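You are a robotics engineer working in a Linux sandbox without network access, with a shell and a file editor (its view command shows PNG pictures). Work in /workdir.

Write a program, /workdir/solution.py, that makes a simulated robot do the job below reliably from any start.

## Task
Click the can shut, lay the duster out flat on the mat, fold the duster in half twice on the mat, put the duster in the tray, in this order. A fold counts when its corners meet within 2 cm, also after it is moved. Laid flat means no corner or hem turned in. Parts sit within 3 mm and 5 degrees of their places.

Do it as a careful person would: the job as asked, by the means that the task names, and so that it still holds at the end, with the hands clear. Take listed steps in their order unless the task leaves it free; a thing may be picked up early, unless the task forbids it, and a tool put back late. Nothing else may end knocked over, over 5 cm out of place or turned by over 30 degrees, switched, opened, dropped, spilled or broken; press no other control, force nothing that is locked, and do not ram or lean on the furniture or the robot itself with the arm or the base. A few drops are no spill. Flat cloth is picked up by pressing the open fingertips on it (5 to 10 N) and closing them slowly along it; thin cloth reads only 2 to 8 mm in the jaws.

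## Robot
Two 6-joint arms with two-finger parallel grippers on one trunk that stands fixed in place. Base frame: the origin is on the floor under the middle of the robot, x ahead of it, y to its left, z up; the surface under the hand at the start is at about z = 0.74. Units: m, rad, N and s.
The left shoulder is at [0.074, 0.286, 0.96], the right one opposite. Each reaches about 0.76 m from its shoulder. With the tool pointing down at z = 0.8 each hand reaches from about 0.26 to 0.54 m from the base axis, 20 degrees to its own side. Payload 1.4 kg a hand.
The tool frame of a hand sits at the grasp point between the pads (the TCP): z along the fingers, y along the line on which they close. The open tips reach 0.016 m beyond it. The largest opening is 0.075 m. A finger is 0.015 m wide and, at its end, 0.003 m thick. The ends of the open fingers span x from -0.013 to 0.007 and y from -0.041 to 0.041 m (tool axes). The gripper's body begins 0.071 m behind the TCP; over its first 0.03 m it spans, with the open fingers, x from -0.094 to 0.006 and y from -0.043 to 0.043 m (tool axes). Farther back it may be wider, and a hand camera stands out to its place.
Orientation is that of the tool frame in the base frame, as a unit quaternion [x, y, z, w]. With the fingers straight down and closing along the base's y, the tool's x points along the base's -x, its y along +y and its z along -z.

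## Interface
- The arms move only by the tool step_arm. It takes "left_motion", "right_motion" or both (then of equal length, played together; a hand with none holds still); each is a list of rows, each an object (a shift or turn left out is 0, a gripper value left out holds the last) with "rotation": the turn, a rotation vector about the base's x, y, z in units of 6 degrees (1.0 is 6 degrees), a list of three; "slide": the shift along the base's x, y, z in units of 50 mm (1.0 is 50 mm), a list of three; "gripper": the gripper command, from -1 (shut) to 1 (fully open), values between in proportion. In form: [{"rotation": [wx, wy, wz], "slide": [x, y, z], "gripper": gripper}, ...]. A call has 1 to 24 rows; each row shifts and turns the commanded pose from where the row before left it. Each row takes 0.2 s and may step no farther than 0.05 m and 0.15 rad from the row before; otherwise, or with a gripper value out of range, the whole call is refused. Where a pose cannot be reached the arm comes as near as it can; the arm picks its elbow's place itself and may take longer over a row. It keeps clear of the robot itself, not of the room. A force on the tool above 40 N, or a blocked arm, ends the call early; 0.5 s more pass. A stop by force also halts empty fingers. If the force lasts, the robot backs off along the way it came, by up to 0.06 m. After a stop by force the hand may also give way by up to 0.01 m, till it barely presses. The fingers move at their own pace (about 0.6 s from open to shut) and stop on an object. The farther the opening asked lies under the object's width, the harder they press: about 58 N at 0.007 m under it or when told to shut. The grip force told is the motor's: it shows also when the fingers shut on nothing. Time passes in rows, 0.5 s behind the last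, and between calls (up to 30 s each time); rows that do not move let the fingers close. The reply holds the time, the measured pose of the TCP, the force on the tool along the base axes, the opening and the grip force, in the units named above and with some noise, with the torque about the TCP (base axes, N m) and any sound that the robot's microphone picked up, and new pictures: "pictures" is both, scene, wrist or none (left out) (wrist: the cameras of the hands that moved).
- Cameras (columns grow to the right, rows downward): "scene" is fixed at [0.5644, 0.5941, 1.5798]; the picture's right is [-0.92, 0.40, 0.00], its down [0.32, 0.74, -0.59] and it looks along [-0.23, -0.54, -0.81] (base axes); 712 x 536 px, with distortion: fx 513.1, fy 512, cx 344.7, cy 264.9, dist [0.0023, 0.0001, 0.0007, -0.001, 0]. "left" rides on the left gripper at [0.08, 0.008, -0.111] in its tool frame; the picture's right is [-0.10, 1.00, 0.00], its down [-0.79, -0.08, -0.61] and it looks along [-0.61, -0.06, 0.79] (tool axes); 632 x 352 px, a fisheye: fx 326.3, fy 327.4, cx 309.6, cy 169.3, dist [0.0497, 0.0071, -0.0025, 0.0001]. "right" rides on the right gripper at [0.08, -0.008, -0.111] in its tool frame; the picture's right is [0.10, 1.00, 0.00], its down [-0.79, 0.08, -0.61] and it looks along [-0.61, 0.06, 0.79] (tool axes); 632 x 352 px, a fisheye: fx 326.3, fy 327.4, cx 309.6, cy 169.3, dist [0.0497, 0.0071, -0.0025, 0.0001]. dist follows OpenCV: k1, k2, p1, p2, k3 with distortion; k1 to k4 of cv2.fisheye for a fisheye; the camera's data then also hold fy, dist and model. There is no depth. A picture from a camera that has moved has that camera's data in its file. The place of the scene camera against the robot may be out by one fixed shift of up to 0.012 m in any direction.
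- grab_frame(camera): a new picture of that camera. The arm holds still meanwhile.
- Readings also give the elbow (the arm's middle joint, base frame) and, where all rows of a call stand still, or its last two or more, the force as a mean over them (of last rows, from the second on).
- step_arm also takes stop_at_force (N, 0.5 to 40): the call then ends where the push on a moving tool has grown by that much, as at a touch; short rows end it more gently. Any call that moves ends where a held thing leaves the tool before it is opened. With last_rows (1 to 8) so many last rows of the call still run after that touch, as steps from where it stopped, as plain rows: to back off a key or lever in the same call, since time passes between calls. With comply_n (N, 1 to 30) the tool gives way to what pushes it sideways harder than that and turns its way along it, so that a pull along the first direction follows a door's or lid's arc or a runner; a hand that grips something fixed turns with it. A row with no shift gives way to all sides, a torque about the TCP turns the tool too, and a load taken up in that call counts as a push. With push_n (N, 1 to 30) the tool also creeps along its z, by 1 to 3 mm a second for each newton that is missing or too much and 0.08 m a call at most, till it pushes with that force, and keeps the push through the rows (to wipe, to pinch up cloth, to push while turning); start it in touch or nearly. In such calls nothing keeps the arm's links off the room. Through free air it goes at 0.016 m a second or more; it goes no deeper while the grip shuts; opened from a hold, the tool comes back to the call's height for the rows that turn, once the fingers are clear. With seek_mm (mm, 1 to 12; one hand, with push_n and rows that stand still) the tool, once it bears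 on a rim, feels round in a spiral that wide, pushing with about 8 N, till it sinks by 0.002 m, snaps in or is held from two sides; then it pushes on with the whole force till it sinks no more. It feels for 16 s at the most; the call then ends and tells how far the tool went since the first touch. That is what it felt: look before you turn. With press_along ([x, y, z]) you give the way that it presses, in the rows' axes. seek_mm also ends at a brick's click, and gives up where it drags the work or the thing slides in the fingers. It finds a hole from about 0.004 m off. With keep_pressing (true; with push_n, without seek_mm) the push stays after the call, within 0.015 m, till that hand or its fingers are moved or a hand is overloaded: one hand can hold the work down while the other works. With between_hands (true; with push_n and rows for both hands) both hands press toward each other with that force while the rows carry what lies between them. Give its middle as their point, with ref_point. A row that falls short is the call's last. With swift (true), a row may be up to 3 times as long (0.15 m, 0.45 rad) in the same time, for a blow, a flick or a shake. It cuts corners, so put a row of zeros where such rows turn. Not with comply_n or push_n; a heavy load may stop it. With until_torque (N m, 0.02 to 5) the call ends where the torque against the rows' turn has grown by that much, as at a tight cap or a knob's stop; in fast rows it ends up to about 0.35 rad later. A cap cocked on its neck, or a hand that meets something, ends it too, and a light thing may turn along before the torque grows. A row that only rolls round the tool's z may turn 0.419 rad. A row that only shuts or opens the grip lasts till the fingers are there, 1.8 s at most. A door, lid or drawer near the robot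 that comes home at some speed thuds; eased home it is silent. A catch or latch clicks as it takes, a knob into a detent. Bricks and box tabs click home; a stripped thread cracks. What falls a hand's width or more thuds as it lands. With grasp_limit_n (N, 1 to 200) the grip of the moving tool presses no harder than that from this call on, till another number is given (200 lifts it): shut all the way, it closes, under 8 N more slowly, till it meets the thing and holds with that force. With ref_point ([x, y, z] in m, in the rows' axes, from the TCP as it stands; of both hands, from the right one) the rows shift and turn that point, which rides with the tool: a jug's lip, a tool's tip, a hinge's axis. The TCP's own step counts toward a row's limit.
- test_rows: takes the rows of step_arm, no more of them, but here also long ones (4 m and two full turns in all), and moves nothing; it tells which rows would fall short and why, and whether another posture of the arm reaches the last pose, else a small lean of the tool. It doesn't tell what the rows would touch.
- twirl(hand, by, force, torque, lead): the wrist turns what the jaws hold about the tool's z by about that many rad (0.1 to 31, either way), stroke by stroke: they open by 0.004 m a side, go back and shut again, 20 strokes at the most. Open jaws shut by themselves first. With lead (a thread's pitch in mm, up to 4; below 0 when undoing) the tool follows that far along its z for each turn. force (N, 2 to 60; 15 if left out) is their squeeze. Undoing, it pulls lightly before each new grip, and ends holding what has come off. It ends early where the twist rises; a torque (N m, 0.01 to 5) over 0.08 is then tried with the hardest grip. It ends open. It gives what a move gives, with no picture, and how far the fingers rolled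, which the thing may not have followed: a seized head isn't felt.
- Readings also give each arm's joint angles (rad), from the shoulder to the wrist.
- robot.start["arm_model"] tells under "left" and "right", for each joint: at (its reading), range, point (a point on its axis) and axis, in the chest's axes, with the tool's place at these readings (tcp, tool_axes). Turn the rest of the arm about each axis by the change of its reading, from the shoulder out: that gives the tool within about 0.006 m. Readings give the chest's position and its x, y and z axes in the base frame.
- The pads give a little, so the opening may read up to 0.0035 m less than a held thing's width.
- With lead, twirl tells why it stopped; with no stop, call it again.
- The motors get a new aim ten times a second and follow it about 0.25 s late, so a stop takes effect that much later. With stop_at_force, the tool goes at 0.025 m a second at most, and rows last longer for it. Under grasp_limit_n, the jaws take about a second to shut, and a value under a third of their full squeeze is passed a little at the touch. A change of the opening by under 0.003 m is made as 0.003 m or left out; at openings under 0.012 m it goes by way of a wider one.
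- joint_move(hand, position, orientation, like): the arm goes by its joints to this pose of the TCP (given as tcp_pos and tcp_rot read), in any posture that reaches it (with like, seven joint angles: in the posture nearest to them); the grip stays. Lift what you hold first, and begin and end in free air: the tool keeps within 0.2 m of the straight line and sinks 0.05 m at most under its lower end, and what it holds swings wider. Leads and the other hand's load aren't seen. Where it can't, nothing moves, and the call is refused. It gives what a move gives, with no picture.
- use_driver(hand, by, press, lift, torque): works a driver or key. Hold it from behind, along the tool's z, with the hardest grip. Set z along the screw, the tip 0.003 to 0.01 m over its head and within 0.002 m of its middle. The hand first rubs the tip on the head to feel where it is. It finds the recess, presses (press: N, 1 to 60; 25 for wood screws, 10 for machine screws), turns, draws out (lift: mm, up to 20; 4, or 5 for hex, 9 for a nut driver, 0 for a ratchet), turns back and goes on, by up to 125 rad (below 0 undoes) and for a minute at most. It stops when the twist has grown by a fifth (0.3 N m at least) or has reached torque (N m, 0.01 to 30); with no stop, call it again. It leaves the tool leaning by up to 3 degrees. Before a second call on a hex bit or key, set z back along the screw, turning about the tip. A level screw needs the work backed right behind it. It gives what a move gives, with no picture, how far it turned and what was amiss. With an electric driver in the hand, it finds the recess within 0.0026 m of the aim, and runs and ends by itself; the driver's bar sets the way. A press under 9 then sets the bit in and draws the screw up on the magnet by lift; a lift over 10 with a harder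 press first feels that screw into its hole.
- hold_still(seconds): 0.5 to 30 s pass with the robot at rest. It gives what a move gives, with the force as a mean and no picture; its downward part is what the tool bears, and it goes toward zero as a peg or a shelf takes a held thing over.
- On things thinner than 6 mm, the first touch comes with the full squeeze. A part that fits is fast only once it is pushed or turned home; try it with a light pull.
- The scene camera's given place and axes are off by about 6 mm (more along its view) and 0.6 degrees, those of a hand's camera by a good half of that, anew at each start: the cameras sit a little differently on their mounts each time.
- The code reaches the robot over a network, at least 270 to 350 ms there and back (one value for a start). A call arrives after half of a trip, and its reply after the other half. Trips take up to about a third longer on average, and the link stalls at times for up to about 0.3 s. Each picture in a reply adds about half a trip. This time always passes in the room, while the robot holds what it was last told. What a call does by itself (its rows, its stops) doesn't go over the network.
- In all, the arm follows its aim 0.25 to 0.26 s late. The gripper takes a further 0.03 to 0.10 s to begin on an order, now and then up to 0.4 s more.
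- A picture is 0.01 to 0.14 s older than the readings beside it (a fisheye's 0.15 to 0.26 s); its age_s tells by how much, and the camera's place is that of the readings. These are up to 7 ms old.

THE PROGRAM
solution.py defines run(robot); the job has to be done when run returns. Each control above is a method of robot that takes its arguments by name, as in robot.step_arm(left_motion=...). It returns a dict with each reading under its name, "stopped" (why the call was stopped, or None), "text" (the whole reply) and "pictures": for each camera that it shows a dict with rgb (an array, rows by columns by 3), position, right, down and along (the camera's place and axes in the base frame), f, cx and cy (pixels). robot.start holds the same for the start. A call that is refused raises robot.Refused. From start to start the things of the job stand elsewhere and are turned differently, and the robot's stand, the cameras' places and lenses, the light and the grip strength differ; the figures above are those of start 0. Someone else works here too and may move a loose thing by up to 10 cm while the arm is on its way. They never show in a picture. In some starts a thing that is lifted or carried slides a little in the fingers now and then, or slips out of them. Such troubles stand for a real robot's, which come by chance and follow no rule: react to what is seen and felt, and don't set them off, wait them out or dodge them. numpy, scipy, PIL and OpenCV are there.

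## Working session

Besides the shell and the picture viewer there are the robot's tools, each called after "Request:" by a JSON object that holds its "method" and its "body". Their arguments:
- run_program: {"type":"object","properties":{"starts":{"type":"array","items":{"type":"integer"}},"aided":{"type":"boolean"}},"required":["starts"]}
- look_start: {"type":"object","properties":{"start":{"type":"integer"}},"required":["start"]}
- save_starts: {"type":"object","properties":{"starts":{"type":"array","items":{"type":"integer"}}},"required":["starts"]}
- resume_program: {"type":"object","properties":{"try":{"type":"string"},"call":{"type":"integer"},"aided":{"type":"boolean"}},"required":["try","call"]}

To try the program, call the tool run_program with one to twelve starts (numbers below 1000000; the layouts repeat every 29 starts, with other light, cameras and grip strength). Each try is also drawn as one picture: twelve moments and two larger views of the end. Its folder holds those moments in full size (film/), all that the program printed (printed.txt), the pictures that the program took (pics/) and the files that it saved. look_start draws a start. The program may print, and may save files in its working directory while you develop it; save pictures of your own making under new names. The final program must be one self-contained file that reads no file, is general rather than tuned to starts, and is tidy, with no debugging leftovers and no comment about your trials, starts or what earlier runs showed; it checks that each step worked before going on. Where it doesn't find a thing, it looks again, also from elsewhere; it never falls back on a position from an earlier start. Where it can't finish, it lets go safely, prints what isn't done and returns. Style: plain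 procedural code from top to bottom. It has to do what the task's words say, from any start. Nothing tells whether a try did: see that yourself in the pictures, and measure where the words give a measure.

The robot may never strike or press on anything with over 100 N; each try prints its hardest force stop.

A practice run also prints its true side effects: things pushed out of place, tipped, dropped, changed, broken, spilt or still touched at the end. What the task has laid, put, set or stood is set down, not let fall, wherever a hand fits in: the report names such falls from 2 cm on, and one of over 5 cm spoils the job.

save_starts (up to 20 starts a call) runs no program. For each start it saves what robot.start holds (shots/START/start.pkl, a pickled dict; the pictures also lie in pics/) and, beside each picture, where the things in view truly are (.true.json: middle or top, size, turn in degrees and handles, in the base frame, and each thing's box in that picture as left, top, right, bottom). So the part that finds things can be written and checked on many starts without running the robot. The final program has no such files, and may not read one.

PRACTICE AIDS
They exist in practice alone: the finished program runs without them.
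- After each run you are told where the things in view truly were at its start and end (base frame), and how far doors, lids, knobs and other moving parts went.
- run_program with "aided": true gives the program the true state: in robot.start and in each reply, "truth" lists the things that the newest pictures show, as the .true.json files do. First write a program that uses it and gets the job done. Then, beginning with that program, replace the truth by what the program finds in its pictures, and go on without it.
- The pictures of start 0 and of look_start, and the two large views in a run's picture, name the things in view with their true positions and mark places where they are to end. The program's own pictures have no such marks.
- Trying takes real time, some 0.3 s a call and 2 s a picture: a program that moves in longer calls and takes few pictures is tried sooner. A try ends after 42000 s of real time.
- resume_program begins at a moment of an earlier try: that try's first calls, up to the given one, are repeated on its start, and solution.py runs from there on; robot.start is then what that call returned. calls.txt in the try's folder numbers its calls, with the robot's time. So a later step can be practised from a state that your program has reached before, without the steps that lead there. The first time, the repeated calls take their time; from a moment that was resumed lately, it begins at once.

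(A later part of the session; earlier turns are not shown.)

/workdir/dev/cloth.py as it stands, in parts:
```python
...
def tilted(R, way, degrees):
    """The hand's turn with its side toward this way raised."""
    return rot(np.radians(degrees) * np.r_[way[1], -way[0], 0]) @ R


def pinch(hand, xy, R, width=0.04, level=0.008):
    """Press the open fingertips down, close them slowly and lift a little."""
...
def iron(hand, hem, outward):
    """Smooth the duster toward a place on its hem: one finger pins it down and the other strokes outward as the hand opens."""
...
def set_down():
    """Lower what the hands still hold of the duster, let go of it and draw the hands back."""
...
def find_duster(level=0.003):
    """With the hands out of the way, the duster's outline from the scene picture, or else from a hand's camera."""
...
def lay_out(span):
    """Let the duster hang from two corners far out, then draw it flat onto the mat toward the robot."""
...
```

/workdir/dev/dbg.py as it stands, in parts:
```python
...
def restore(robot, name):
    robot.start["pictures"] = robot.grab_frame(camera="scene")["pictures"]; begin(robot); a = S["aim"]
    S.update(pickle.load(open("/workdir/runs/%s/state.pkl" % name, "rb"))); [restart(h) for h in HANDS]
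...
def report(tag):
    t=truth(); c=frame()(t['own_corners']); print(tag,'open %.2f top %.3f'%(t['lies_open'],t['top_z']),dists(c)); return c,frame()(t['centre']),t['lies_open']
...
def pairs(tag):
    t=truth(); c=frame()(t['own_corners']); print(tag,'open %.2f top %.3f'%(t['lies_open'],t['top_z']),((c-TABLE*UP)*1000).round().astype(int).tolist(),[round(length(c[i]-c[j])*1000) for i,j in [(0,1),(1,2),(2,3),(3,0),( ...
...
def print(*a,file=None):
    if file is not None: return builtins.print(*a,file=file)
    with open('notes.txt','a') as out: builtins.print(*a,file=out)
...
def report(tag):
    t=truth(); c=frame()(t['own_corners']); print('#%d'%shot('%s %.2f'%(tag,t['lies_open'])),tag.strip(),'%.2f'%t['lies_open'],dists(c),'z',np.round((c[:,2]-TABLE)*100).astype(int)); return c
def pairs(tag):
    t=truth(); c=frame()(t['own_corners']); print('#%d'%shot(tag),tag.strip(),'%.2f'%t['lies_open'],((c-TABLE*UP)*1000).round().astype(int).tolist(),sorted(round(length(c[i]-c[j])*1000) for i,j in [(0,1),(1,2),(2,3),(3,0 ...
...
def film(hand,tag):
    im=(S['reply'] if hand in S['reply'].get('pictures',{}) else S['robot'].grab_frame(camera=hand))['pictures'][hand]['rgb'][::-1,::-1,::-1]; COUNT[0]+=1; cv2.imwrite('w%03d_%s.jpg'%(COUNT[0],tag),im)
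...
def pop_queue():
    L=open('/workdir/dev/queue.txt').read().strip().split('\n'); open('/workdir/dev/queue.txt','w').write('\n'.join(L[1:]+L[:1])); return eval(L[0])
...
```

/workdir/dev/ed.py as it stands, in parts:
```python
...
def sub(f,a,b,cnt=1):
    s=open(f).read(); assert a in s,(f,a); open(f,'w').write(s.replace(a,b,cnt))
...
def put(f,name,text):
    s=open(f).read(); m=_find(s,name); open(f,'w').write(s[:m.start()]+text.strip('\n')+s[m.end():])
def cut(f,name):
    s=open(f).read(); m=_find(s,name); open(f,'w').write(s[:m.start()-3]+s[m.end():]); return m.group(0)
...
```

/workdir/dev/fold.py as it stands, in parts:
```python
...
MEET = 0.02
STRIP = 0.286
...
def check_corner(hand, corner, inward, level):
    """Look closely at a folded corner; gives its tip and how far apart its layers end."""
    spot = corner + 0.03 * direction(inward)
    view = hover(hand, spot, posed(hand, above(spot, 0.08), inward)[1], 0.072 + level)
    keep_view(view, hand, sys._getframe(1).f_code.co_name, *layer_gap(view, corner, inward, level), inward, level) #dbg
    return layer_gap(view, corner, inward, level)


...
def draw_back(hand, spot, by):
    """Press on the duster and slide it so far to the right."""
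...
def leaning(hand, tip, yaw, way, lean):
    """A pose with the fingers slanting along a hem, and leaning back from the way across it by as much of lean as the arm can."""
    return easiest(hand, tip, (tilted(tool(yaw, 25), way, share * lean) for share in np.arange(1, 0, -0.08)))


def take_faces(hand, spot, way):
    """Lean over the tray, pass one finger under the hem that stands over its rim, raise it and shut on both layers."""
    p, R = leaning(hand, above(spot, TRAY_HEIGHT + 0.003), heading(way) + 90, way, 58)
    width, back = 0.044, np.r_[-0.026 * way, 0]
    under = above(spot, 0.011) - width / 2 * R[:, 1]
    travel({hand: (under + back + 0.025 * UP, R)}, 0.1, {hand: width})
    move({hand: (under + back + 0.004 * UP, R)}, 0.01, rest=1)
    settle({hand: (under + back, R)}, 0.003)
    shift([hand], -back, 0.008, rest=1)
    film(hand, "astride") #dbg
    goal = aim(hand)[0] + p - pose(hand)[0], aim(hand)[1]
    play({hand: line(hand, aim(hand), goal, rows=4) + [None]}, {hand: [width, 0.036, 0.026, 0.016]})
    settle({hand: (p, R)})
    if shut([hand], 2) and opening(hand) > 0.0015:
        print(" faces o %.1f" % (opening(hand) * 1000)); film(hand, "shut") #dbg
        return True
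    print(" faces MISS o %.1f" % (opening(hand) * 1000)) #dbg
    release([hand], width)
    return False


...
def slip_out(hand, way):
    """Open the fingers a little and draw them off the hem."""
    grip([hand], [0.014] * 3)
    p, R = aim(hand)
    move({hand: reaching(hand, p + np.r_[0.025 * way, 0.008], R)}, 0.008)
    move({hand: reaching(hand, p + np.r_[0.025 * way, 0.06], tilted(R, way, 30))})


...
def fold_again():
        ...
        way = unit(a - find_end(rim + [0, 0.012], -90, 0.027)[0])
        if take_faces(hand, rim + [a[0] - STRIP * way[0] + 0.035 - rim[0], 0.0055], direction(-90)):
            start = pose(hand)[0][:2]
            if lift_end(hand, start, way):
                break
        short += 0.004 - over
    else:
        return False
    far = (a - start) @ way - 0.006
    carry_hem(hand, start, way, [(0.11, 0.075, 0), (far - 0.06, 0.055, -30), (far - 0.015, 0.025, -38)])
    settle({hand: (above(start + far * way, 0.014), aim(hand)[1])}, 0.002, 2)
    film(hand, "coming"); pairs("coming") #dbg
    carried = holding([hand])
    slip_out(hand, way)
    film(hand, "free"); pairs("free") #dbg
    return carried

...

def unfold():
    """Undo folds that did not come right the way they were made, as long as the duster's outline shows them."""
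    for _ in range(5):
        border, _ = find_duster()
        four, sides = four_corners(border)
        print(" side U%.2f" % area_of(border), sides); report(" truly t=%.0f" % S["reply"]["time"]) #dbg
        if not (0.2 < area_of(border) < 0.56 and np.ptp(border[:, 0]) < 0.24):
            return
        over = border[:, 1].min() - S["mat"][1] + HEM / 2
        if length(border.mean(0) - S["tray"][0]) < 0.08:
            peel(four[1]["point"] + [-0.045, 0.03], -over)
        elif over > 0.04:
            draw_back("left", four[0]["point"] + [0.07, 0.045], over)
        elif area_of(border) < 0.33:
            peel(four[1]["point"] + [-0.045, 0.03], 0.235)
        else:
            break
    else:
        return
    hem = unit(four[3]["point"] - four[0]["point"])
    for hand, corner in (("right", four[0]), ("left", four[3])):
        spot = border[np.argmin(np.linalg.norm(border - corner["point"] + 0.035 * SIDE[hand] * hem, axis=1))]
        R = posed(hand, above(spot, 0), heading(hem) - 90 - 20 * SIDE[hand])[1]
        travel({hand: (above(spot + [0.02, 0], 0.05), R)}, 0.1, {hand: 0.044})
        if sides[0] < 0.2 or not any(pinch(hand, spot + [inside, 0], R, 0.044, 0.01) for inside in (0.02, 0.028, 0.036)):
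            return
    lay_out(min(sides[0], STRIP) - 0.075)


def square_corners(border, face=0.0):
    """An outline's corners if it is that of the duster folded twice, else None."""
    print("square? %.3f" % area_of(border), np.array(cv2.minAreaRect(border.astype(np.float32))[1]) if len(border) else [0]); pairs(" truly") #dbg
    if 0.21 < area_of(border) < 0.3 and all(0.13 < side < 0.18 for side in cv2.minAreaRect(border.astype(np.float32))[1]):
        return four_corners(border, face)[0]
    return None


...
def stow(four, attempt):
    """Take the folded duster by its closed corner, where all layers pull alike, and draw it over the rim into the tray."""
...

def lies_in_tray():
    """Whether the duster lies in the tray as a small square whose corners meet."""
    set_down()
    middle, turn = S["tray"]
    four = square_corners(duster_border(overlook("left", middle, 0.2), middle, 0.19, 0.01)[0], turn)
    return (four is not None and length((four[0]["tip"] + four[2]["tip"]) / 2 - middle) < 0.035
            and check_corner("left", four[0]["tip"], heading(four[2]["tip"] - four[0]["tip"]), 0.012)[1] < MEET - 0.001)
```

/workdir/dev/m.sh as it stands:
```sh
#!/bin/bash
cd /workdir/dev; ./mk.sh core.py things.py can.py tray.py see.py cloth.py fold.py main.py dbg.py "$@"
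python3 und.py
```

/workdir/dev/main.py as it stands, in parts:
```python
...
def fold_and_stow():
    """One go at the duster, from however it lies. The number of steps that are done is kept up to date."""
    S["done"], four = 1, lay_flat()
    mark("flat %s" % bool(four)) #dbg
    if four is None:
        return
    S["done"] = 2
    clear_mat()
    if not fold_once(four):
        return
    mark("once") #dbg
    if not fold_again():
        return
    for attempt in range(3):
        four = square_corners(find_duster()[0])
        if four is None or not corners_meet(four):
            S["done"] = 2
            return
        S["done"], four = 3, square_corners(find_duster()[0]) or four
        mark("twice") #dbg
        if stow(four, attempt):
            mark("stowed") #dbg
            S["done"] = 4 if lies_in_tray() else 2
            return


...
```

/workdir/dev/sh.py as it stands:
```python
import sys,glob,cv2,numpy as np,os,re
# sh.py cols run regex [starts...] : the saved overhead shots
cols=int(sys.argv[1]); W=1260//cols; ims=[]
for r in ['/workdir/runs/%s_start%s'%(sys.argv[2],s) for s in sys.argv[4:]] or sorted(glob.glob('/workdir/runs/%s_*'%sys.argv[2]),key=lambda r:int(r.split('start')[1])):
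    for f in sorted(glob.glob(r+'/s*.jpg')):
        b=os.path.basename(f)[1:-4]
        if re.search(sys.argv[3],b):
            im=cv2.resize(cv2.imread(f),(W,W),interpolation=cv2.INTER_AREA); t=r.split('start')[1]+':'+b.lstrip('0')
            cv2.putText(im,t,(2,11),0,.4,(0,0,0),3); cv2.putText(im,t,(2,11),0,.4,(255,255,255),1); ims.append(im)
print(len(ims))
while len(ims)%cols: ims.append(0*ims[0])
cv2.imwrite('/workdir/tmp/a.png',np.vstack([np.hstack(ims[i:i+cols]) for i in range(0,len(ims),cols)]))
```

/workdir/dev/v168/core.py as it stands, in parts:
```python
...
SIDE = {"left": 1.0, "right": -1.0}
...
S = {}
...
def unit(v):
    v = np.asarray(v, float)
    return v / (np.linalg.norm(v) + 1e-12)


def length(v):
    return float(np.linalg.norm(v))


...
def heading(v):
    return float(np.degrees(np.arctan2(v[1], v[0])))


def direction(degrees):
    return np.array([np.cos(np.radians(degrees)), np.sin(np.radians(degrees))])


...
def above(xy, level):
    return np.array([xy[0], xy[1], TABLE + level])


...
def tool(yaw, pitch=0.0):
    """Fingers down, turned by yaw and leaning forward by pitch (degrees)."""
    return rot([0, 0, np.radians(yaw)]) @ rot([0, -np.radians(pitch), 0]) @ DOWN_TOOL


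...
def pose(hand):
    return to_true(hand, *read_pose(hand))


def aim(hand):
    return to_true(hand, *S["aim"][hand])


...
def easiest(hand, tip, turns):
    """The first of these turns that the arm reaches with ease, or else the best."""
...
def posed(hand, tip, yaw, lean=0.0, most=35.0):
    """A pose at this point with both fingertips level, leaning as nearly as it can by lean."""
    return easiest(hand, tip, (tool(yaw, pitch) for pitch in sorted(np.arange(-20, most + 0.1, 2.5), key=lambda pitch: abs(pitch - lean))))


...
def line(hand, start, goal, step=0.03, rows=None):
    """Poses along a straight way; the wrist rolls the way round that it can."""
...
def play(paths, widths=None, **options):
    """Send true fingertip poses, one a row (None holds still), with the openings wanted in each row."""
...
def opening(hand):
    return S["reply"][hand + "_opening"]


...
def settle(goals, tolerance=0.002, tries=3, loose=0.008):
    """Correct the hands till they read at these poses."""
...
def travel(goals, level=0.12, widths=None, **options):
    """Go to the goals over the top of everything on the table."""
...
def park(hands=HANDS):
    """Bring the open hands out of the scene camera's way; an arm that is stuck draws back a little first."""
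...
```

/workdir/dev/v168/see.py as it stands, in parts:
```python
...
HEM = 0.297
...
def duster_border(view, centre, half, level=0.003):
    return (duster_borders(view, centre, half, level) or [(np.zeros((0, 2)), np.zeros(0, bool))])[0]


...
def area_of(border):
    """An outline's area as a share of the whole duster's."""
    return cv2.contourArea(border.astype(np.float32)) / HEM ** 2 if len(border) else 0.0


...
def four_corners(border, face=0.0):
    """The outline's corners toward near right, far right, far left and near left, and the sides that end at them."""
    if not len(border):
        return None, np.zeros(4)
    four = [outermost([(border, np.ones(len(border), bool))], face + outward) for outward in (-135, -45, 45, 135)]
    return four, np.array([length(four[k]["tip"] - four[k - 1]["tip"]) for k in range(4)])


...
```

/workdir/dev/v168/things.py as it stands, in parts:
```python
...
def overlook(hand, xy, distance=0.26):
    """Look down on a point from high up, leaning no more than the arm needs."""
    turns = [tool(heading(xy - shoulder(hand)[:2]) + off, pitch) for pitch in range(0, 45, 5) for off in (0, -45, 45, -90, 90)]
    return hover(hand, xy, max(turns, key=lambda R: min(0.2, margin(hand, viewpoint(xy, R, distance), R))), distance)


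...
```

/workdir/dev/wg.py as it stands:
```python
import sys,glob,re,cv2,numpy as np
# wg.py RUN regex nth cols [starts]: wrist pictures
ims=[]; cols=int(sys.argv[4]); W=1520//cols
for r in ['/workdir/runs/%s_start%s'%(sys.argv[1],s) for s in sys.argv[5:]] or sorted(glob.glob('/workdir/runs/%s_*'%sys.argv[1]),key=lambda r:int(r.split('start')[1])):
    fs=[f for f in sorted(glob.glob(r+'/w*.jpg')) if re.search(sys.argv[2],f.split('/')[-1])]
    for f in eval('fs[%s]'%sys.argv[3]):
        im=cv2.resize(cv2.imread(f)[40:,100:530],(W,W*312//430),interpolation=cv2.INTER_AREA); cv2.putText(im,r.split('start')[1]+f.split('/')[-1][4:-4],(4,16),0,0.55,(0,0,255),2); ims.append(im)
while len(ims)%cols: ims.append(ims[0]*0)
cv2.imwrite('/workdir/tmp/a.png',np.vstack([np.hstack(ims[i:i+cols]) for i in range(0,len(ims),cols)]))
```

View /workdir/tmp/a.png

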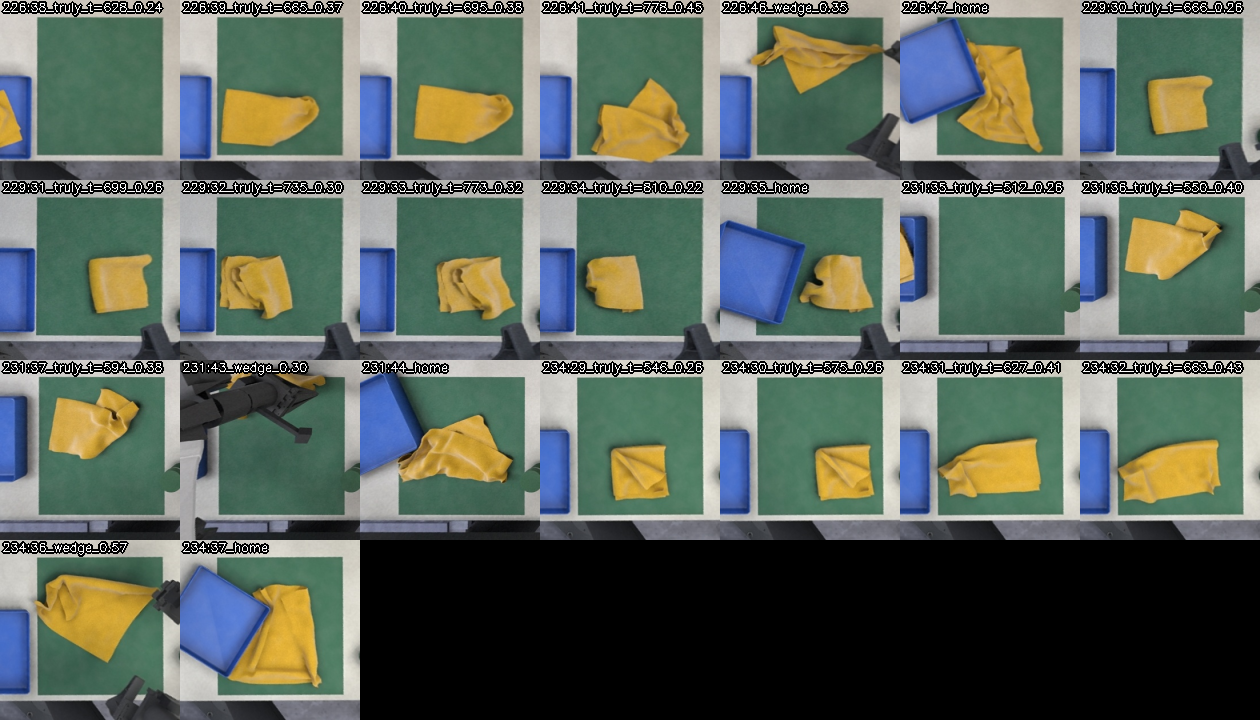

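```bash
cd /workdir/dev; ls -t e*.py | head -8; grep -l 'state.pkl' e*.py dbg.py | tail -5; cat $(grep -l 'state.pkl\|resume' e[0-9]*.py | sort -V | tail -1); grep -n -A14 'def resume\|def mark' dbg.py | cut -c1-220; grep -nE 'take_faces|lift_end|carry_hem|slip_out' ../runs/169_start234/log.txt | cut -c1-130; awk '$0 ~ /(49[0-9]|50[0-9]|51[0-9])\.[0-9]/' ../runs/169_start234/calls.txt | cut -c1-100 | head -30
```

```text
e52.py
e51.py
e73.py
e72.py
e71.py
e70.py
e69.py
e68.py
dbg.py
63:def mark(tag):
64-    print('== %s t=%.0f'%(tag,S['reply']['time'])); keep()
65-def film(hand,tag):
66-    im=(S['reply'] if hand in S['reply'].get('pictures',{}) else S['robot'].grab_frame(camera=hand))['pictures'][hand]['rgb'][::-1,::-1,::-1]; COUNT[0]+=1; cv2.imwrite('w%03d_%s.jpg'%(COUNT[0],tag),im)
67-def pairs(tag):
68-    t=truth(); c=frame()(t['own_corners']); c=c[np.argsort(c[:,1])]
69-    print('#%d'%shot(tag),tag.strip(),'%.2f'%t['lies_open'],((c-TABLE*UP)*1000).round().astype(int).tolist(),[d for d in sorted(round(length(c[i]-c[j])*1000) for i,j in [(0,1),(1,2),(2,3),(3,0),(0,2),(1,3)]) if d<200]
70-def pop_queue():
71-    L=open('/workdir/dev/queue.txt').read().strip().split('\n'); open('/workdir/dev/queue.txt','w').write('\n'.join(L[1:]+L[:1])); return eval(L[0])
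72-def peek(hand, tag, tip, inward):
73-    v = hover(hand, tip + 0.015 * direction(inward), posed(hand, above(tip, 0.06), inward)[1], 0.06, OPEN); c = pairs(tag + hand[0])
74-    pickle.dump(({k: x for k, x in v.items() if k != "log"}, {k: x for k, x in S.items() if k in ("error", "tip", "mat", "white", "tray")}, c, tip, inward), open("p%03d_%s.pkl" % (COUNT[0], tag), "wb"))
75-DBG=[]
76-def keep_view(v, hand, tag, tip, gap, inward, level):
77-    tag='once' if level>0.02 else 'tray' if level>0.01 else 'twice' if level>0.005 else 'once'; c = pairs(tag + hand[0]); print(' gap %.0f e%d'%(gap*1000,DBG[4] if DBG else -1))
195:493 travel<take_faces l [347 282  54] d[ 1 -1  0] y0 p13 r-57.6 f[0 0 1] o43.9  
196:495 take_faces<fold_again l [347 282  33] d[ 1 -1  0] y0 p13 r-57.6 f[-1  0  1] o43.9  
197:496 settle<take_faces l [348 281  30] d[ 0 -1  0] y1 p13 r-58.1 f[0 0 1] o43.9  
198:498 take_faces<fold_again l [347 254  30] d[2 0 0] y1 p12 r-58.8 f[ 1  2 -2] o43.9  
199:500 take_faces<fold_again l [352 267  34] d[-3  0 -1] y-0 p13 r-58.1 f[-1 -3  0] o15.6  
200:502 settle<take_faces l [345 265  33] d[ 0  1 -1] y1 p12 r-58.5 f[ 1  1 -2] o15.6  
201:503 settle<take_faces l [348 266  33] d[ 0  1 -1] y-1 p13 r-57.9 f[ 0  1 -2] o15.6  
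202:504 shut<take_faces l [349 267  33] d[-2  1 -1] y-2 p14 r-57.6 f[1 1 0] o2.4  
203:508 carry_hem<lift_end l [352 176  76] d[ 0  1 -1] y3 p25 r-5.5 f[-3  2 -1] o2.4  
204:513 carry_hem<fold_again l [357  15  25] d[-2  0  0] y3 p21 r34.3 f[-3  5  1] o2.4  
207:518 slip_out<fold_again l [354  -1  13] d[-1 -2 -1] y3 p21 r34.9 f[ 1 -4 -1] o14.4  
208:520 slip_out<fold_again l [354 -26  18] d[ 0 -2  2] y5 p26 r29.0 f[ 3 -6 -1] o14.4  
209:522 slip_out<fold_again l [356 -22  73] d[-2 -6 -2] y3 p25 r6.1 f[ 2 -4  1] o14.4  
226 493.3 s step_arm
227 495.0 s step_arm
228 496.2 s step_arm
229 498.1 s step_arm
230 498.4 s grab_frame
231 500.5 s step_arm
232 501.8 s step_arm
233 503.0 s step_arm
234 504.5 s step_arm
235 504.9 s grab_frame
236 508.3 s step_arm
237 508.9 s grab_frame
238 513.0 s step_arm
239 514.5 s step_arm
240 515.8 s step_arm
241 516.1 s grab_frame
242 516.7 s grab_frame
243 518.5 s step_arm
```

```bash
cd /workdir/dev; cat e73.py; cat queue.txt; grep -n -A8 'def keep\b\|def keep(\|def restore\|def load' dbg.py | cut -c1-200; grep -E ' end ' ../runs/169_start234/notes.txt
```

```text
def run(robot):
    P=pop_queue(); print(P); V.update(P); restore(robot, P["run"]); park()
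    four=square_corners(find_duster()[0]); globals()["pairs"]=rel
    hand, width = "left", 0.047
    face, spot = heading(four[2]["tip"] - four[0]["tip"]), four[2]["point"]
    if "dx" in P: move_tray(lambda tray: (np.array([spot[0]+P["dx"], tray[0][1]]), 0), np.zeros((0, 3)), 0.02)
    view = hover(hand, spot + 0.02 * direction(face - 90), posed(hand, above(spot, 0), face - 90, most=40)[1], 0.08)
    corner = outermost(duster_borders(view, spot, 0.1, 0.005), face, spot, 0.04)
    scoop(hand, corner["point"], face - 90, width); rel("scooped")
    carry(hand, pose(hand)[0][:2], direction(face), face - 90, [(0.0, 0.03), (0.01, 0.045)])
    middle, face = S["tray"][0], wrap(S["tray"][1], 90) + P.get("face",50); h=P.get("high",0.09)
    carry(hand, middle, direction(face), face - 90, [(-0.15, h-0.02)]); rel("before")
    carry(hand, middle, direction(face), face - 90, [(-0.06, h), (P.get("upto",0.01), h)]); rel("rim")
    carry(hand, middle, direction(face), face - 90, [(P.get("end",0.058)-0.018, 0.03), (P.get("end",0.058), 0.01)])
    release([hand], 0.04); park(); rel("end")
dict(run="163_start209",dx=0.04)
dict(run="163_start209")
dict(run="163_start203",dx=0.04)
dict(run="163_start203")
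dict(run="162_start190",dx=0.04)
dict(run="162_start190")22:def keep():
23-    pickle.dump({k: v for k, v in S.items() if k not in ("robot", "reply")}, open("state.pkl", "wb"))
24:def restore(robot, name):
25-    robot.start["pictures"] = robot.grab_frame(camera="scene")["pictures"]; begin(robot); a = S["aim"]
26-    S.update(pickle.load(open("/workdir/runs/%s/state.pkl" % name, "rb"))); [restart(h) for h in HANDS]
27-def both(x,yc,w,h,yaw=25,step=0.025,least=15,**o):
28-    move({hd: posed(hd,above((x,yc+w/2*SIDE[hd]),h),-yaw*SIDE[hd],least,65) for hd in HANDS},step,**o)
29-def note(tag):
30-    c = frame()(truth()["own_corners"]); 
31-    print("%.0f"%S["reply"]["time"], tag, (c*100).round(0).astype(int).tolist(), *["%s%s %.1f"%(h[0],(pose(h)[0]*100).round(0).astype(int).tolist(),opening(h)*1000) for h in HANDS if opening(h)<0.0
32-    return c
 end 1 [0.468 0.011] [0.001 0.007]
 end 1 [0.317 0.011] [-0.001  0.007]
 end 1 [ 0.473 -0.006] [ 0.006 -0.01 ]
 end 1 [ 0.32  -0.007] [ 0.002 -0.011]
 end 1 [0.313 0.276] [-0.005  0.003]
 end 1 [0.478 0.284] [0.011 0.011]
```

```bash
cd /workdir/dev; cat > /tmp/e.py <<'E'
exec(open('ed.py').read())
cut('fold.py','peel')
put('fold.py','unfold','''
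def unfold():
    """If the duster lies folded once, draw it onto the mat, take its top layer near both corners and lay it out again."""
    for _ in range(3):
        border, _ = find_duster()
        four, sides = four_corners(border)
        print(" side U%.2f" % area_of(border), sides); report(" truly t=%.0f" % S["reply"]["time"]) #dbg
        if not (0.4 < area_of(border) < 0.56 and np.ptp(border[:, 0]) < 0.2 and sides[0] > 0.24):
            return
        over = border[:, 1].min() - S["mat"][1] + HEM / 2
        if over < 0.04:
            break
        draw_back("left", four[0]["point"] + [0.07, 0.045], over)
    else:
        return
    hem = unit(four[3]["point"] - four[0]["point"])
    for hand, corner in (("right", four[0]), ("left", four[3])):
        spot = border[np.argmin(np.linalg.norm(border - corner["point"] + 0.035 * SIDE[hand] * hem, axis=1))]
        R = posed(hand, above(spot, 0), heading(hem) - 90 - 20 * SIDE[hand])[1]
        travel({hand: (above(spot + [0.02, 0], 0.05), R)}, 0.1, {hand: 0.044})
        if not any(pinch(hand, spot + [inside, 0], R, 0.044, 0.01) for inside in (0.02, 0.028, 0.036)):
            return
    lay_out(min(sides[0], STRIP) - 0.075)
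''')
sub('fold.py','opening(hand) > 0.0015:\n        print(" faces o','opening(hand) > 0.00185:\n        print(" faces o')
sub('fold.py','@ way - 0.006','@ way - 0.009')
put('fold.py','corners_meet','''
def corners_meet(hand, four, level, within):
    """Whether the duster's own four corners, which lie at the near right of its outline, meet."""
    return check_corner(hand, four[0]["tip"], heading(four[2]["tip"] - four[0]["tip"]), level)[1] < within
''')
sub('main.py','not corners_meet(four)','not corners_meet("right", four, 0.007, MEET + 0.003)')
sub('fold.py','def square_corners(border, face=0.0):','def square_corners(border, face=0.0, longest=0.19):')
sub('fold.py','0.13 < side < 0.18','0.13 < side < longest')
put('fold.py','lies_in_tray','''
def lies_in_tray():
    """Whether the duster lies in the tray with its corners together. Layers that have slid apart unseen show in a longer side."""
    set_down()
    middle, turn = S["tray"]
    four = square_corners(duster_border(overlook("left", middle, 0.2), middle, 0.19, 0.01)[0], turn, HEM / 2 + MEET / 2)
    return four is not None and length((four[0]["tip"] + four[2]["tip"]) / 2 - middle) < 0.035 and corners_meet("left", four, 0.012, MEET)
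''')
E
python3 /tmp/e.py; cat > e74.py <<'E'
V={}; LIMIT=9999
def carry_hem(hand, start, way, stops, **options):
    path = [aim(hand)]
    for ahead, level, lean, yaw in stops:
        path += line(hand, path[-1], leaning(hand, above(start + ahead * way, level), 2 * heading(way) + 180 + yaw, direction(heading(way) + yaw), lean), 0.018)
    play({hand: path + [None] * 2}, **options)
def run(robot):
    P=pop_queue(); print(P); restore(robot, P["run"]); hand="left"
    a=np.array(P["a"]); way=unit(a-P["l"]); start=pose(hand)[0][:2]; y=P["yaw"]; h=P.get("h",0.075)
    carry_hem(hand, start, way, [(0.01, 0.055, 40, y[0]), (0.05, h, 20, y[1]), (0.09, h, 5, y[2])], pictures="wrist"); film(hand,"lift")
    far = (a - start) @ way - 0.009
    carry_hem(hand, start, way, [(0.11, h, 0, y[2]), (far - 0.06, 0.055, -30, y[3])], pictures="wrist"); film(hand,"mid")
    carry_hem(hand, start, way, [(far - 0.015, 0.025, -38, 0)])
    settle({hand: (above(start + far * way, 0.014), aim(hand)[1])}, 0.002, 2)
    film(hand, "coming"); slip_out(hand, way); film(hand, "free"); pairs("free")
E
cat > queue.txt <<'E'
dict(run="169_start234",a=[0.32,-0.007],l=[0.313,0.276],yaw=[-10,-25,-30,-20])
dict(run="169_start234",a=[0.32,-0.007],l=[0.313,0.276],yaw=[0,0,0,0])
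E
./m.sh e74.py
```

```text
dups ['play', 'fold_once', 'carry_hem', 'run', 'report', 'pairs']
shadow cloth in layer_gap
undefined setup in run
undefined run {'setup', 'refusal'}
```

Request:
{"method": "resume_program", "body": {"try": "169_start234", "call": 235, "aided": true}}

```text
start 234: the program ran to its end; ended at 525 s after 12 calls; force stops 0; side effects: none; picture: runs/170_start234/film.png
truly, at the start (base frame, m): wax can middle [0.376, -0.19, 0.759], turned -23.0 degrees; wax can lid middle [0.358, -0.295, 0.746], turned -132.0 degrees; duster middle [0.562, -0.27, 0.761], its own corners [[0.489, -0.238, 0.741], [0.491, -0.329, 0.752], [0.577, -0.222, 0.746], [0.613, -0.17, 0.754]], 20% lying open; mat top [0.46, 0.055, 0.74], turned -90.0 degrees; tray top [0.484, 0.249, 0.744], turned -122.0 degrees; crayon middle [0.371, -0.411, 0.748], turned -20.0 degrees; tray middle [0.484, 0.249, 0.755], turned -122.0 degrees
truly, at the end (base frame, m): wax can middle [0.376, -0.191, 0.759], turned -23.0 degrees; wax can lid middle [0.376, -0.191, 0.777], turned -115.0 degrees; duster middle [0.387, 0.065, 0.748], its own corners [[0.327, -0.015, 0.754], [0.319, -0.01, 0.745], [0.332, -0.009, 0.741], [0.344, 0.004, 0.766]], 26% lying open; mat top [0.46, 0.055, 0.74], turned -90.0 degrees; tray top [0.397, 0.371, 0.744], turned -90.0 degrees; crayon middle [0.371, -0.411, 0.748], turned -20.0 degrees; tray middle [0.397, 0.371, 0.755], turned -90.0 degrees; blue shorts middle [0.475, -0.675, 0.766], its own corners (two of the hem, then the upper outer ends) [[0.503, -0.598, 0.741], [0.511, -0.775, 0.741], [0.47, -0.664, 0.761], [0.5, -0.655, 0.768]], the middle of its top edge [0.515, -0.604, 0.765], 21% lying open
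```

Request:
{"method": "resume_program", "body": {"try": "169_start234", "call": 235, "aided": true}}

```text
start 234: the program ran to its end; ended at 525 s after 12 calls; force stops 0; side effects: none; picture: runs/171_start234/film.png
truly, at the start (base frame, m): wax can middle [0.376, -0.19, 0.759], turned -23.0 degrees; wax can lid middle [0.358, -0.295, 0.746], turned -132.0 degrees; duster middle [0.562, -0.27, 0.761], its own corners [[0.489, -0.238, 0.741], [0.491, -0.329, 0.752], [0.577, -0.222, 0.746], [0.613, -0.17, 0.754]], 20% lying open; mat top [0.46, 0.055, 0.74], turned -90.0 degrees; tray top [0.484, 0.249, 0.744], turned -122.0 degrees; crayon middle [0.371, -0.411, 0.748], turned -20.0 degrees; tray middle [0.484, 0.249, 0.755], turned -122.0 degrees
truly, at the end (base frame, m): wax can middle [0.376, -0.191, 0.759], turned -23.0 degrees; wax can lid middle [0.376, -0.191, 0.777], turned -115.0 degrees; duster middle [0.387, 0.065, 0.747], its own corners [[0.329, -0.014, 0.754], [0.318, -0.011, 0.746], [0.33, -0.009, 0.741], [0.346, 0.006, 0.766]], 27% lying open; mat top [0.46, 0.055, 0.74], turned -90.0 degrees; tray top [0.397, 0.371, 0.744], turned -90.0 degrees; crayon middle [0.371, -0.411, 0.748], turned -20.0 degrees; tray middle [0.397, 0.371, 0.755], turned -90.0 degrees; blue shorts middle [0.475, -0.675, 0.766], its own corners (two of the hem, then the upper outer ends) [[0.503, -0.598, 0.741], [0.511, -0.775, 0.741], [0.47, -0.664, 0.761], [0.5, -0.655, 0.768]], the middle of its top edge [0.515, -0.604, 0.765], 21% lying open
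```

```bash
cd /workdir/dev; python3 wg.py '17[01]' '.' ':' 4; cp ../tmp/a.png ../tmp/b.png; python3 wg.py 169 'shut|lift' ':' 6; python3 -c "
import cv2,numpy as np
a=cv2.imread('/workdir/tmp/a.png');b=cv2.imread('/workdir/tmp/b.png');w=min(a.shape[1],b.shape[1]);cv2.imwrite('/workdir/tmp/a.png',np.vstack([b[:,:w],a[:,:w]]))"
```

```text
(no output)
```

View /workdir/tmp/a.png

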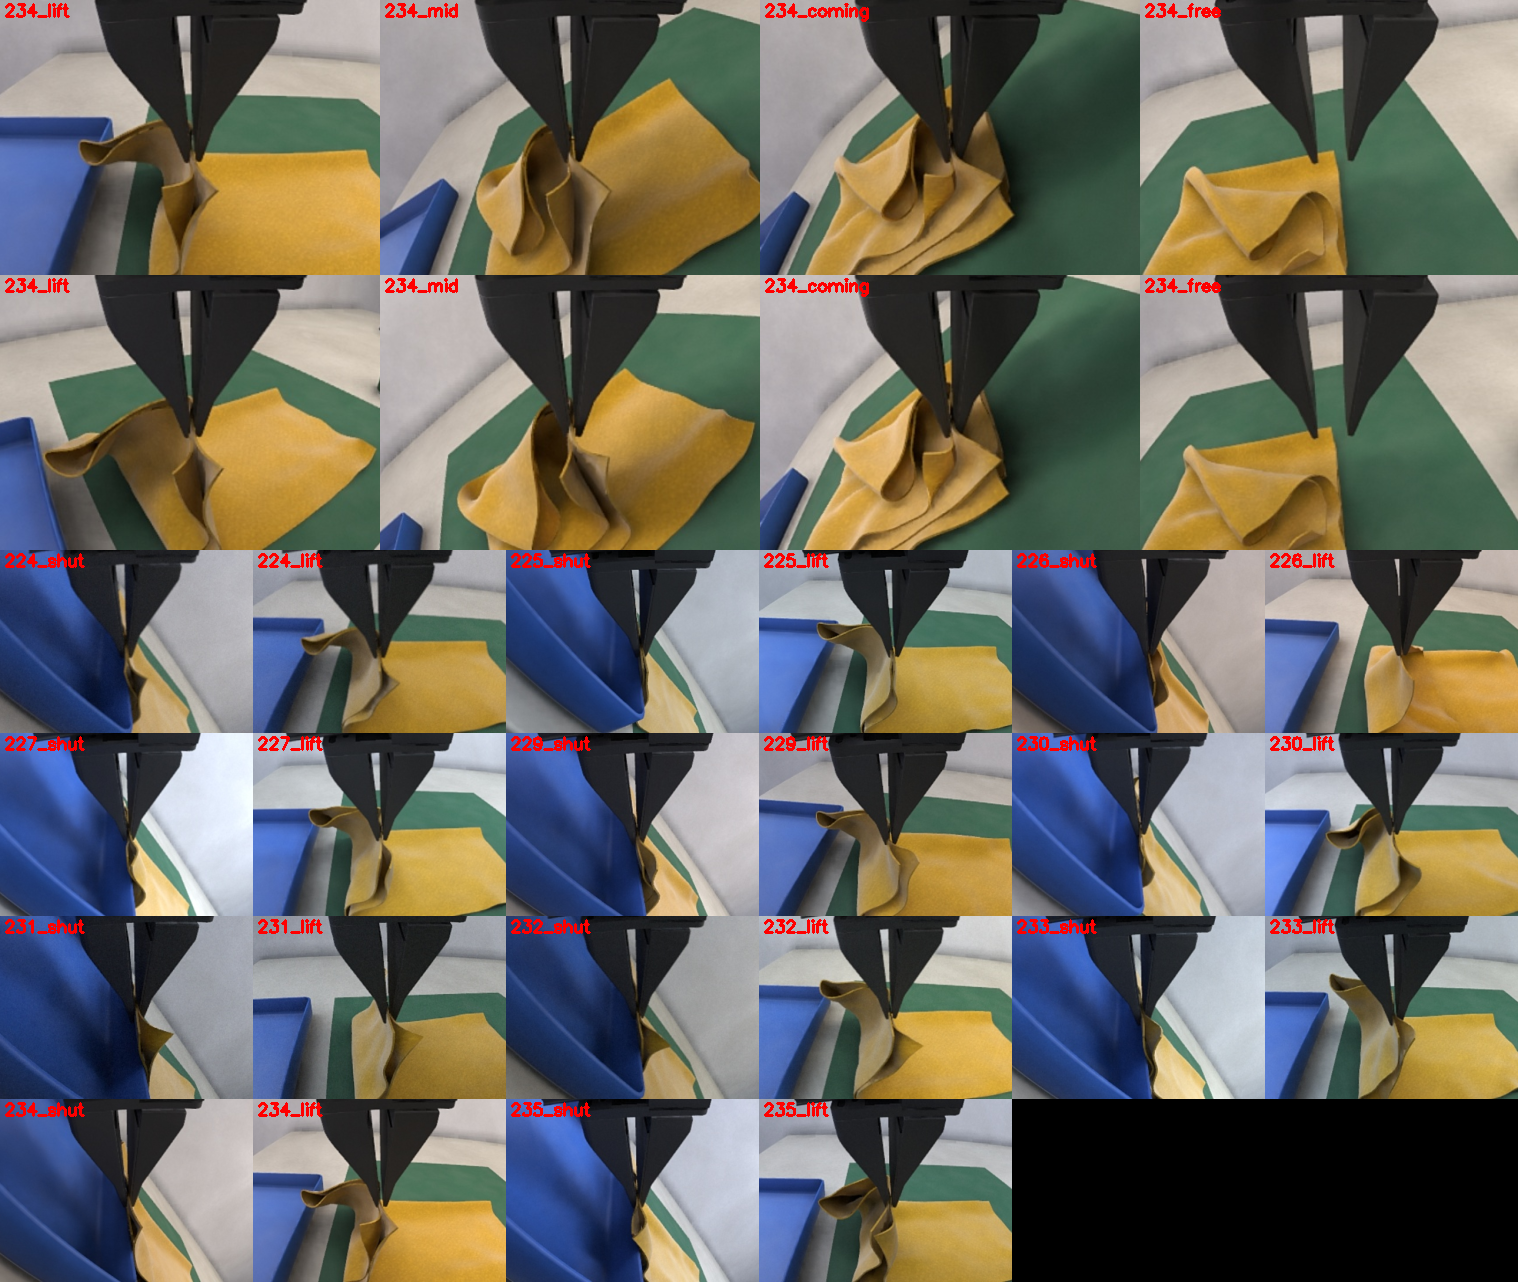

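```bash
cd /workdir/dev; cat > e74.py <<'E'
V={}; LIMIT=9999
def carry_hem(hand, start, way, stops, **options):
    path = [aim(hand)]
    for ahead, level, lean, slant in stops:
        goal = easiest(hand, above(start + ahead * way, level), (tilted(tool(2 * heading(way) + 180, slant), way, share * lean) for share in np.arange(1, 0, -0.08)))
        path += line(hand, path[-1], goal, V.get("step",0.018))
    play({hand: path + [None] * 2}, **options)
def run(robot):
    P=pop_queue(); print(P); V.update(P); restore(robot, "169_start234"); hand="left"
    a=np.array([0.32,-0.007]); way=unit(a-[0.313,0.276]); start=pose(hand)[0][:2]
    far = (a - start) @ way - 0.009
    st=list(zip([0.01,0.05,0.09,0.13,far-0.06],np.array(P["h"])/1000,P["lean"],P.get("slant",[25]*5)))
    carry_hem(hand, start, way, st[:3], pictures="wrist"); film(hand,"lift")
    carry_hem(hand, start, way, st[3:], pictures="wrist"); film(hand,"mid")
    carry_hem(hand, start, way, [(far - 0.015, 0.025, -38, 25)])
    settle({hand: (above(start + far * way, 0.014), aim(hand)[1])}, 0.002, 2)
    film(hand, "coming"); slip_out(hand, way); film(hand, "free"); pairs("free")
E
cat > queue.txt <<'E'
dict(h=[48,48,45,42,38],lean=[35,5,-20,-35,-38])
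dict(h=[60,100,122,130,105],lean=[40,20,0,-20,-38])
dict(h=[55,75,75,70,55],lean=[40,20,5,-10,-30],slant=[10,0,-5,-5,5])
E
./m.sh e74.py
```

```text
dups ['play', 'fold_once', 'carry_hem', 'run', 'report', 'pairs']
shadow cloth in layer_gap
undefined setup in run
undefined run {'refusal', 'setup'}
```

Request:
{"method": "resume_program", "body": {"try": "169_start234", "call": 235, "aided": true}}

```text
start 234: the program ran to its end; ended at 525 s after 12 calls; force stops 0; side effects: none; picture: runs/172_start234/film.png
truly, at the start (base frame, m): wax can middle [0.376, -0.19, 0.759], turned -23.0 degrees; wax can lid middle [0.358, -0.295, 0.746], turned -132.0 degrees; duster middle [0.562, -0.27, 0.761], its own corners [[0.489, -0.238, 0.741], [0.491, -0.329, 0.752], [0.577, -0.222, 0.746], [0.613, -0.17, 0.754]], 20% lying open; mat top [0.46, 0.055, 0.74], turned -90.0 degrees; tray top [0.484, 0.249, 0.744], turned -122.0 degrees; crayon middle [0.371, -0.411, 0.748], turned -20.0 degrees; tray middle [0.484, 0.249, 0.755], turned -122.0 degrees
truly, at the end (base frame, m): wax can middle [0.376, -0.191, 0.759], turned -23.0 degrees; wax can lid middle [0.376, -0.191, 0.777], turned -115.0 degrees; duster middle [0.393, 0.063, 0.746], its own corners [[0.326, -0.012, 0.754], [0.319, -0.012, 0.747], [0.33, -0.01, 0.741], [0.343, 0.008, 0.765]], 27% lying open; mat top [0.46, 0.055, 0.74], turned -90.0 degrees; tray top [0.397, 0.371, 0.744], turned -90.0 degrees; crayon middle [0.371, -0.411, 0.748], turned -20.0 degrees; tray middle [0.397, 0.371, 0.755], turned -90.0 degrees; blue shorts middle [0.475, -0.675, 0.766], its own corners (two of the hem, then the upper outer ends) [[0.503, -0.598, 0.741], [0.511, -0.775, 0.741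], [0.47, -0.664, 0.761], [0.5, -0.655, 0.768]], the middle of its top edge [0.515, -0.604, 0.765], 21% lying open
```

Request:
{"method": "resume_program", "body": {"try": "169_start234", "call": 235, "aided": true}}

```text
start 234: the program ran to its end; ended at 525 s after 12 calls; force stops 0; side effects: none; picture: runs/173_start234/film.png
truly, at the start (base frame, m): wax can middle [0.376, -0.19, 0.759], turned -23.0 degrees; wax can lid middle [0.358, -0.295, 0.746], turned -132.0 degrees; duster middle [0.562, -0.27, 0.761], its own corners [[0.489, -0.238, 0.741], [0.491, -0.329, 0.752], [0.577, -0.222, 0.746], [0.613, -0.17, 0.754]], 20% lying open; mat top [0.46, 0.055, 0.74], turned -90.0 degrees; tray top [0.484, 0.249, 0.744], turned -122.0 degrees; crayon middle [0.371, -0.411, 0.748], turned -20.0 degrees; tray middle [0.484, 0.249, 0.755], turned -122.0 degrees
truly, at the end (base frame, m): wax can middle [0.376, -0.191, 0.759], turned -23.0 degrees; wax can lid middle [0.376, -0.191, 0.777], turned -115.0 degrees; duster middle [0.388, 0.065, 0.747], its own corners [[0.326, -0.012, 0.753], [0.32, -0.01, 0.747], [0.332, -0.009, 0.741], [0.344, 0.01, 0.766]], 26% lying open; mat top [0.46, 0.055, 0.74], turned -90.0 degrees; tray top [0.397, 0.371, 0.744], turned -90.0 degrees; crayon middle [0.371, -0.411, 0.748], turned -20.0 degrees; tray middle [0.397, 0.371, 0.755], turned -90.0 degrees; blue shorts middle [0.475, -0.675, 0.766], its own corners (two of the hem, then the upper outer ends) [[0.503, -0.598, 0.741], [0.511, -0.775, 0.741], [0.47, -0.664, 0.761], [0.5, -0.655, 0.768]], the middle of its top edge [0.515, -0.604, 0.765], 21% lying open
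```

Request:
{"method": "resume_program", "body": {"try": "169_start234", "call": 235, "aided": true}}

```text
start 234: the program ran to its end; ended at 525 s after 12 calls; force stops 0; side effects: none; picture: runs/174_start234/film.png
truly, at the start (base frame, m): wax can middle [0.376, -0.19, 0.759], turned -23.0 degrees; wax can lid middle [0.358, -0.295, 0.746], turned -132.0 degrees; duster middle [0.562, -0.27, 0.761], its own corners [[0.489, -0.238, 0.741], [0.491, -0.329, 0.752], [0.577, -0.222, 0.746], [0.613, -0.17, 0.754]], 20% lying open; mat top [0.46, 0.055, 0.74], turned -90.0 degrees; tray top [0.484, 0.249, 0.744], turned -122.0 degrees; crayon middle [0.371, -0.411, 0.748], turned -20.0 degrees; tray middle [0.484, 0.249, 0.755], turned -122.0 degrees
truly, at the end (base frame, m): wax can middle [0.376, -0.191, 0.759], turned -23.0 degrees; wax can lid middle [0.376, -0.191, 0.777], turned -115.0 degrees; duster middle [0.391, 0.064, 0.746], its own corners [[0.329, -0.015, 0.752], [0.324, -0.014, 0.746], [0.335, -0.013, 0.741], [0.342, 0.006, 0.766]], 26% lying open; mat top [0.46, 0.055, 0.74], turned -90.0 degrees; tray top [0.397, 0.371, 0.744], turned -90.0 degrees; crayon middle [0.371, -0.411, 0.748], turned -20.0 degrees; tray middle [0.397, 0.371, 0.755], turned -90.0 degrees; blue shorts middle [0.475, -0.675, 0.766], its own corners (two of the hem, then the upper outer ends) [[0.503, -0.598, 0.741], [0.511, -0.775, 0.741], [0.47, -0.664, 0.761], [0.5, -0.655, 0.768]], the middle of its top edge [0.515, -0.604, 0.765], 21% lying open
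```

```bash
cd /workdir/dev; sed -i "s/key=lambda r:int(r.split('start')\[1\])/key=lambda r:(int(r.split('start')[1]),r)/" wg.py sh.py; python3 wg.py '17[234]' '.' ':' 4
```

```text
(no output)
```

View /workdir/tmp/a.png

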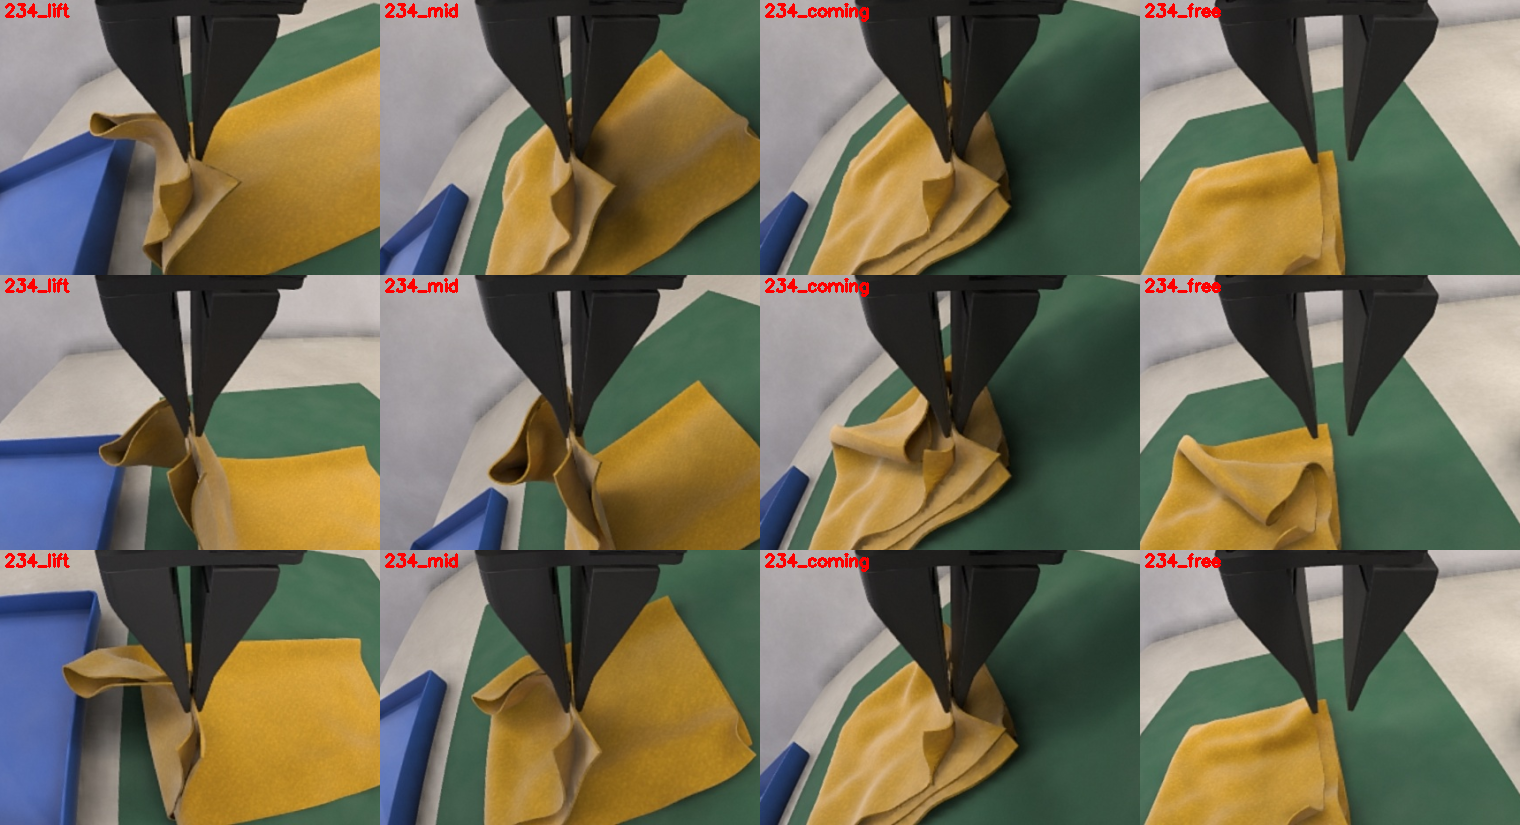

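```bash
cd /workdir/dev; cat >> e74.py <<'E'
    four=square_corners(find_duster()[0]); inward = heading(four[2]["tip"] - four[0]["tip"])
    corner, gap = check_corner("right", four[0]["tip"], inward, 0.007); film("right","chk")
    if "iron" in P:
        park(["right"]); iron("left", corner + P["iron"] * direction(inward), inward + 180); park(["left"])
        check_corner("right", corner, inward, 0.007); film("right","ironed")
    else: film("right","chk")
    stow(square_corners(find_duster()[0]),0); film("left","stowed"); print("The result", lies_in_tray()); film("left","tray")
E
cat > queue.txt <<'E'
dict(h=[50,54,54,50,42],lean=[38,12,-8,-25,-36],slant=[12,8,5,5,15])
dict(h=[50,54,54,50,42],lean=[38,12,-8,-25,-36],slant=[12,8,5,5,15],iron=0.006)
E
./m.sh e74.py
```

```text
dups ['play', 'fold_once', 'carry_hem', 'run', 'report', 'pairs']
shadow cloth in layer_gap
undefined setup in run
undefined run {'refusal', 'setup'}
```

Request:
{"method": "resume_program", "body": {"try": "169_start234", "call": 235, "aided": true}}

```text
start 234: the program ran to its end; ended at 594 s after 52 calls; force stops 0; side effects: none; picture: runs/175_start234/film.png
truly, at the start (base frame, m): wax can middle [0.376, -0.19, 0.759], turned -23.0 degrees; wax can lid middle [0.358, -0.295, 0.746], turned -132.0 degrees; duster middle [0.562, -0.27, 0.761], its own corners [[0.489, -0.238, 0.741], [0.491, -0.329, 0.752], [0.577, -0.222, 0.746], [0.613, -0.17, 0.754]], 20% lying open; mat top [0.46, 0.055, 0.74], turned -90.0 degrees; tray top [0.484, 0.249, 0.744], turned -122.0 degrees; crayon middle [0.371, -0.411, 0.748], turned -20.0 degrees; tray middle [0.484, 0.249, 0.755], turned -122.0 degrees
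truly, at the end (base frame, m): wax can middle [0.376, -0.191, 0.759], turned -23.0 degrees; wax can lid middle [0.376, -0.191, 0.777], turned -115.0 degrees; duster middle [0.411, 0.369, 0.75], its own corners [[0.387, 0.28, 0.757], [0.37, 0.274, 0.755], [0.374, 0.276, 0.745], [0.388, 0.298, 0.769]], 27% lying open; mat top [0.46, 0.055, 0.74], turned -90.0 degrees; tray top [0.397, 0.371, 0.744], turned -90.0 degrees; tray middle [0.397, 0.371, 0.755], turned -90.0 degrees; crayon middle [0.371, -0.411, 0.748], turned -20.0 degrees; blue shorts middle [0.475, -0.675, 0.766], its own corners (two of the hem, then the upper outer ends) [[0.503, -0.598, 0.741], [0.511, -0.775, 0.741], [0.47, -0.664, 0.761], [0.5, -0.655, 0.768]], the middle of its top edge [0.515, -0.604, 0.765], 21% lying open
```

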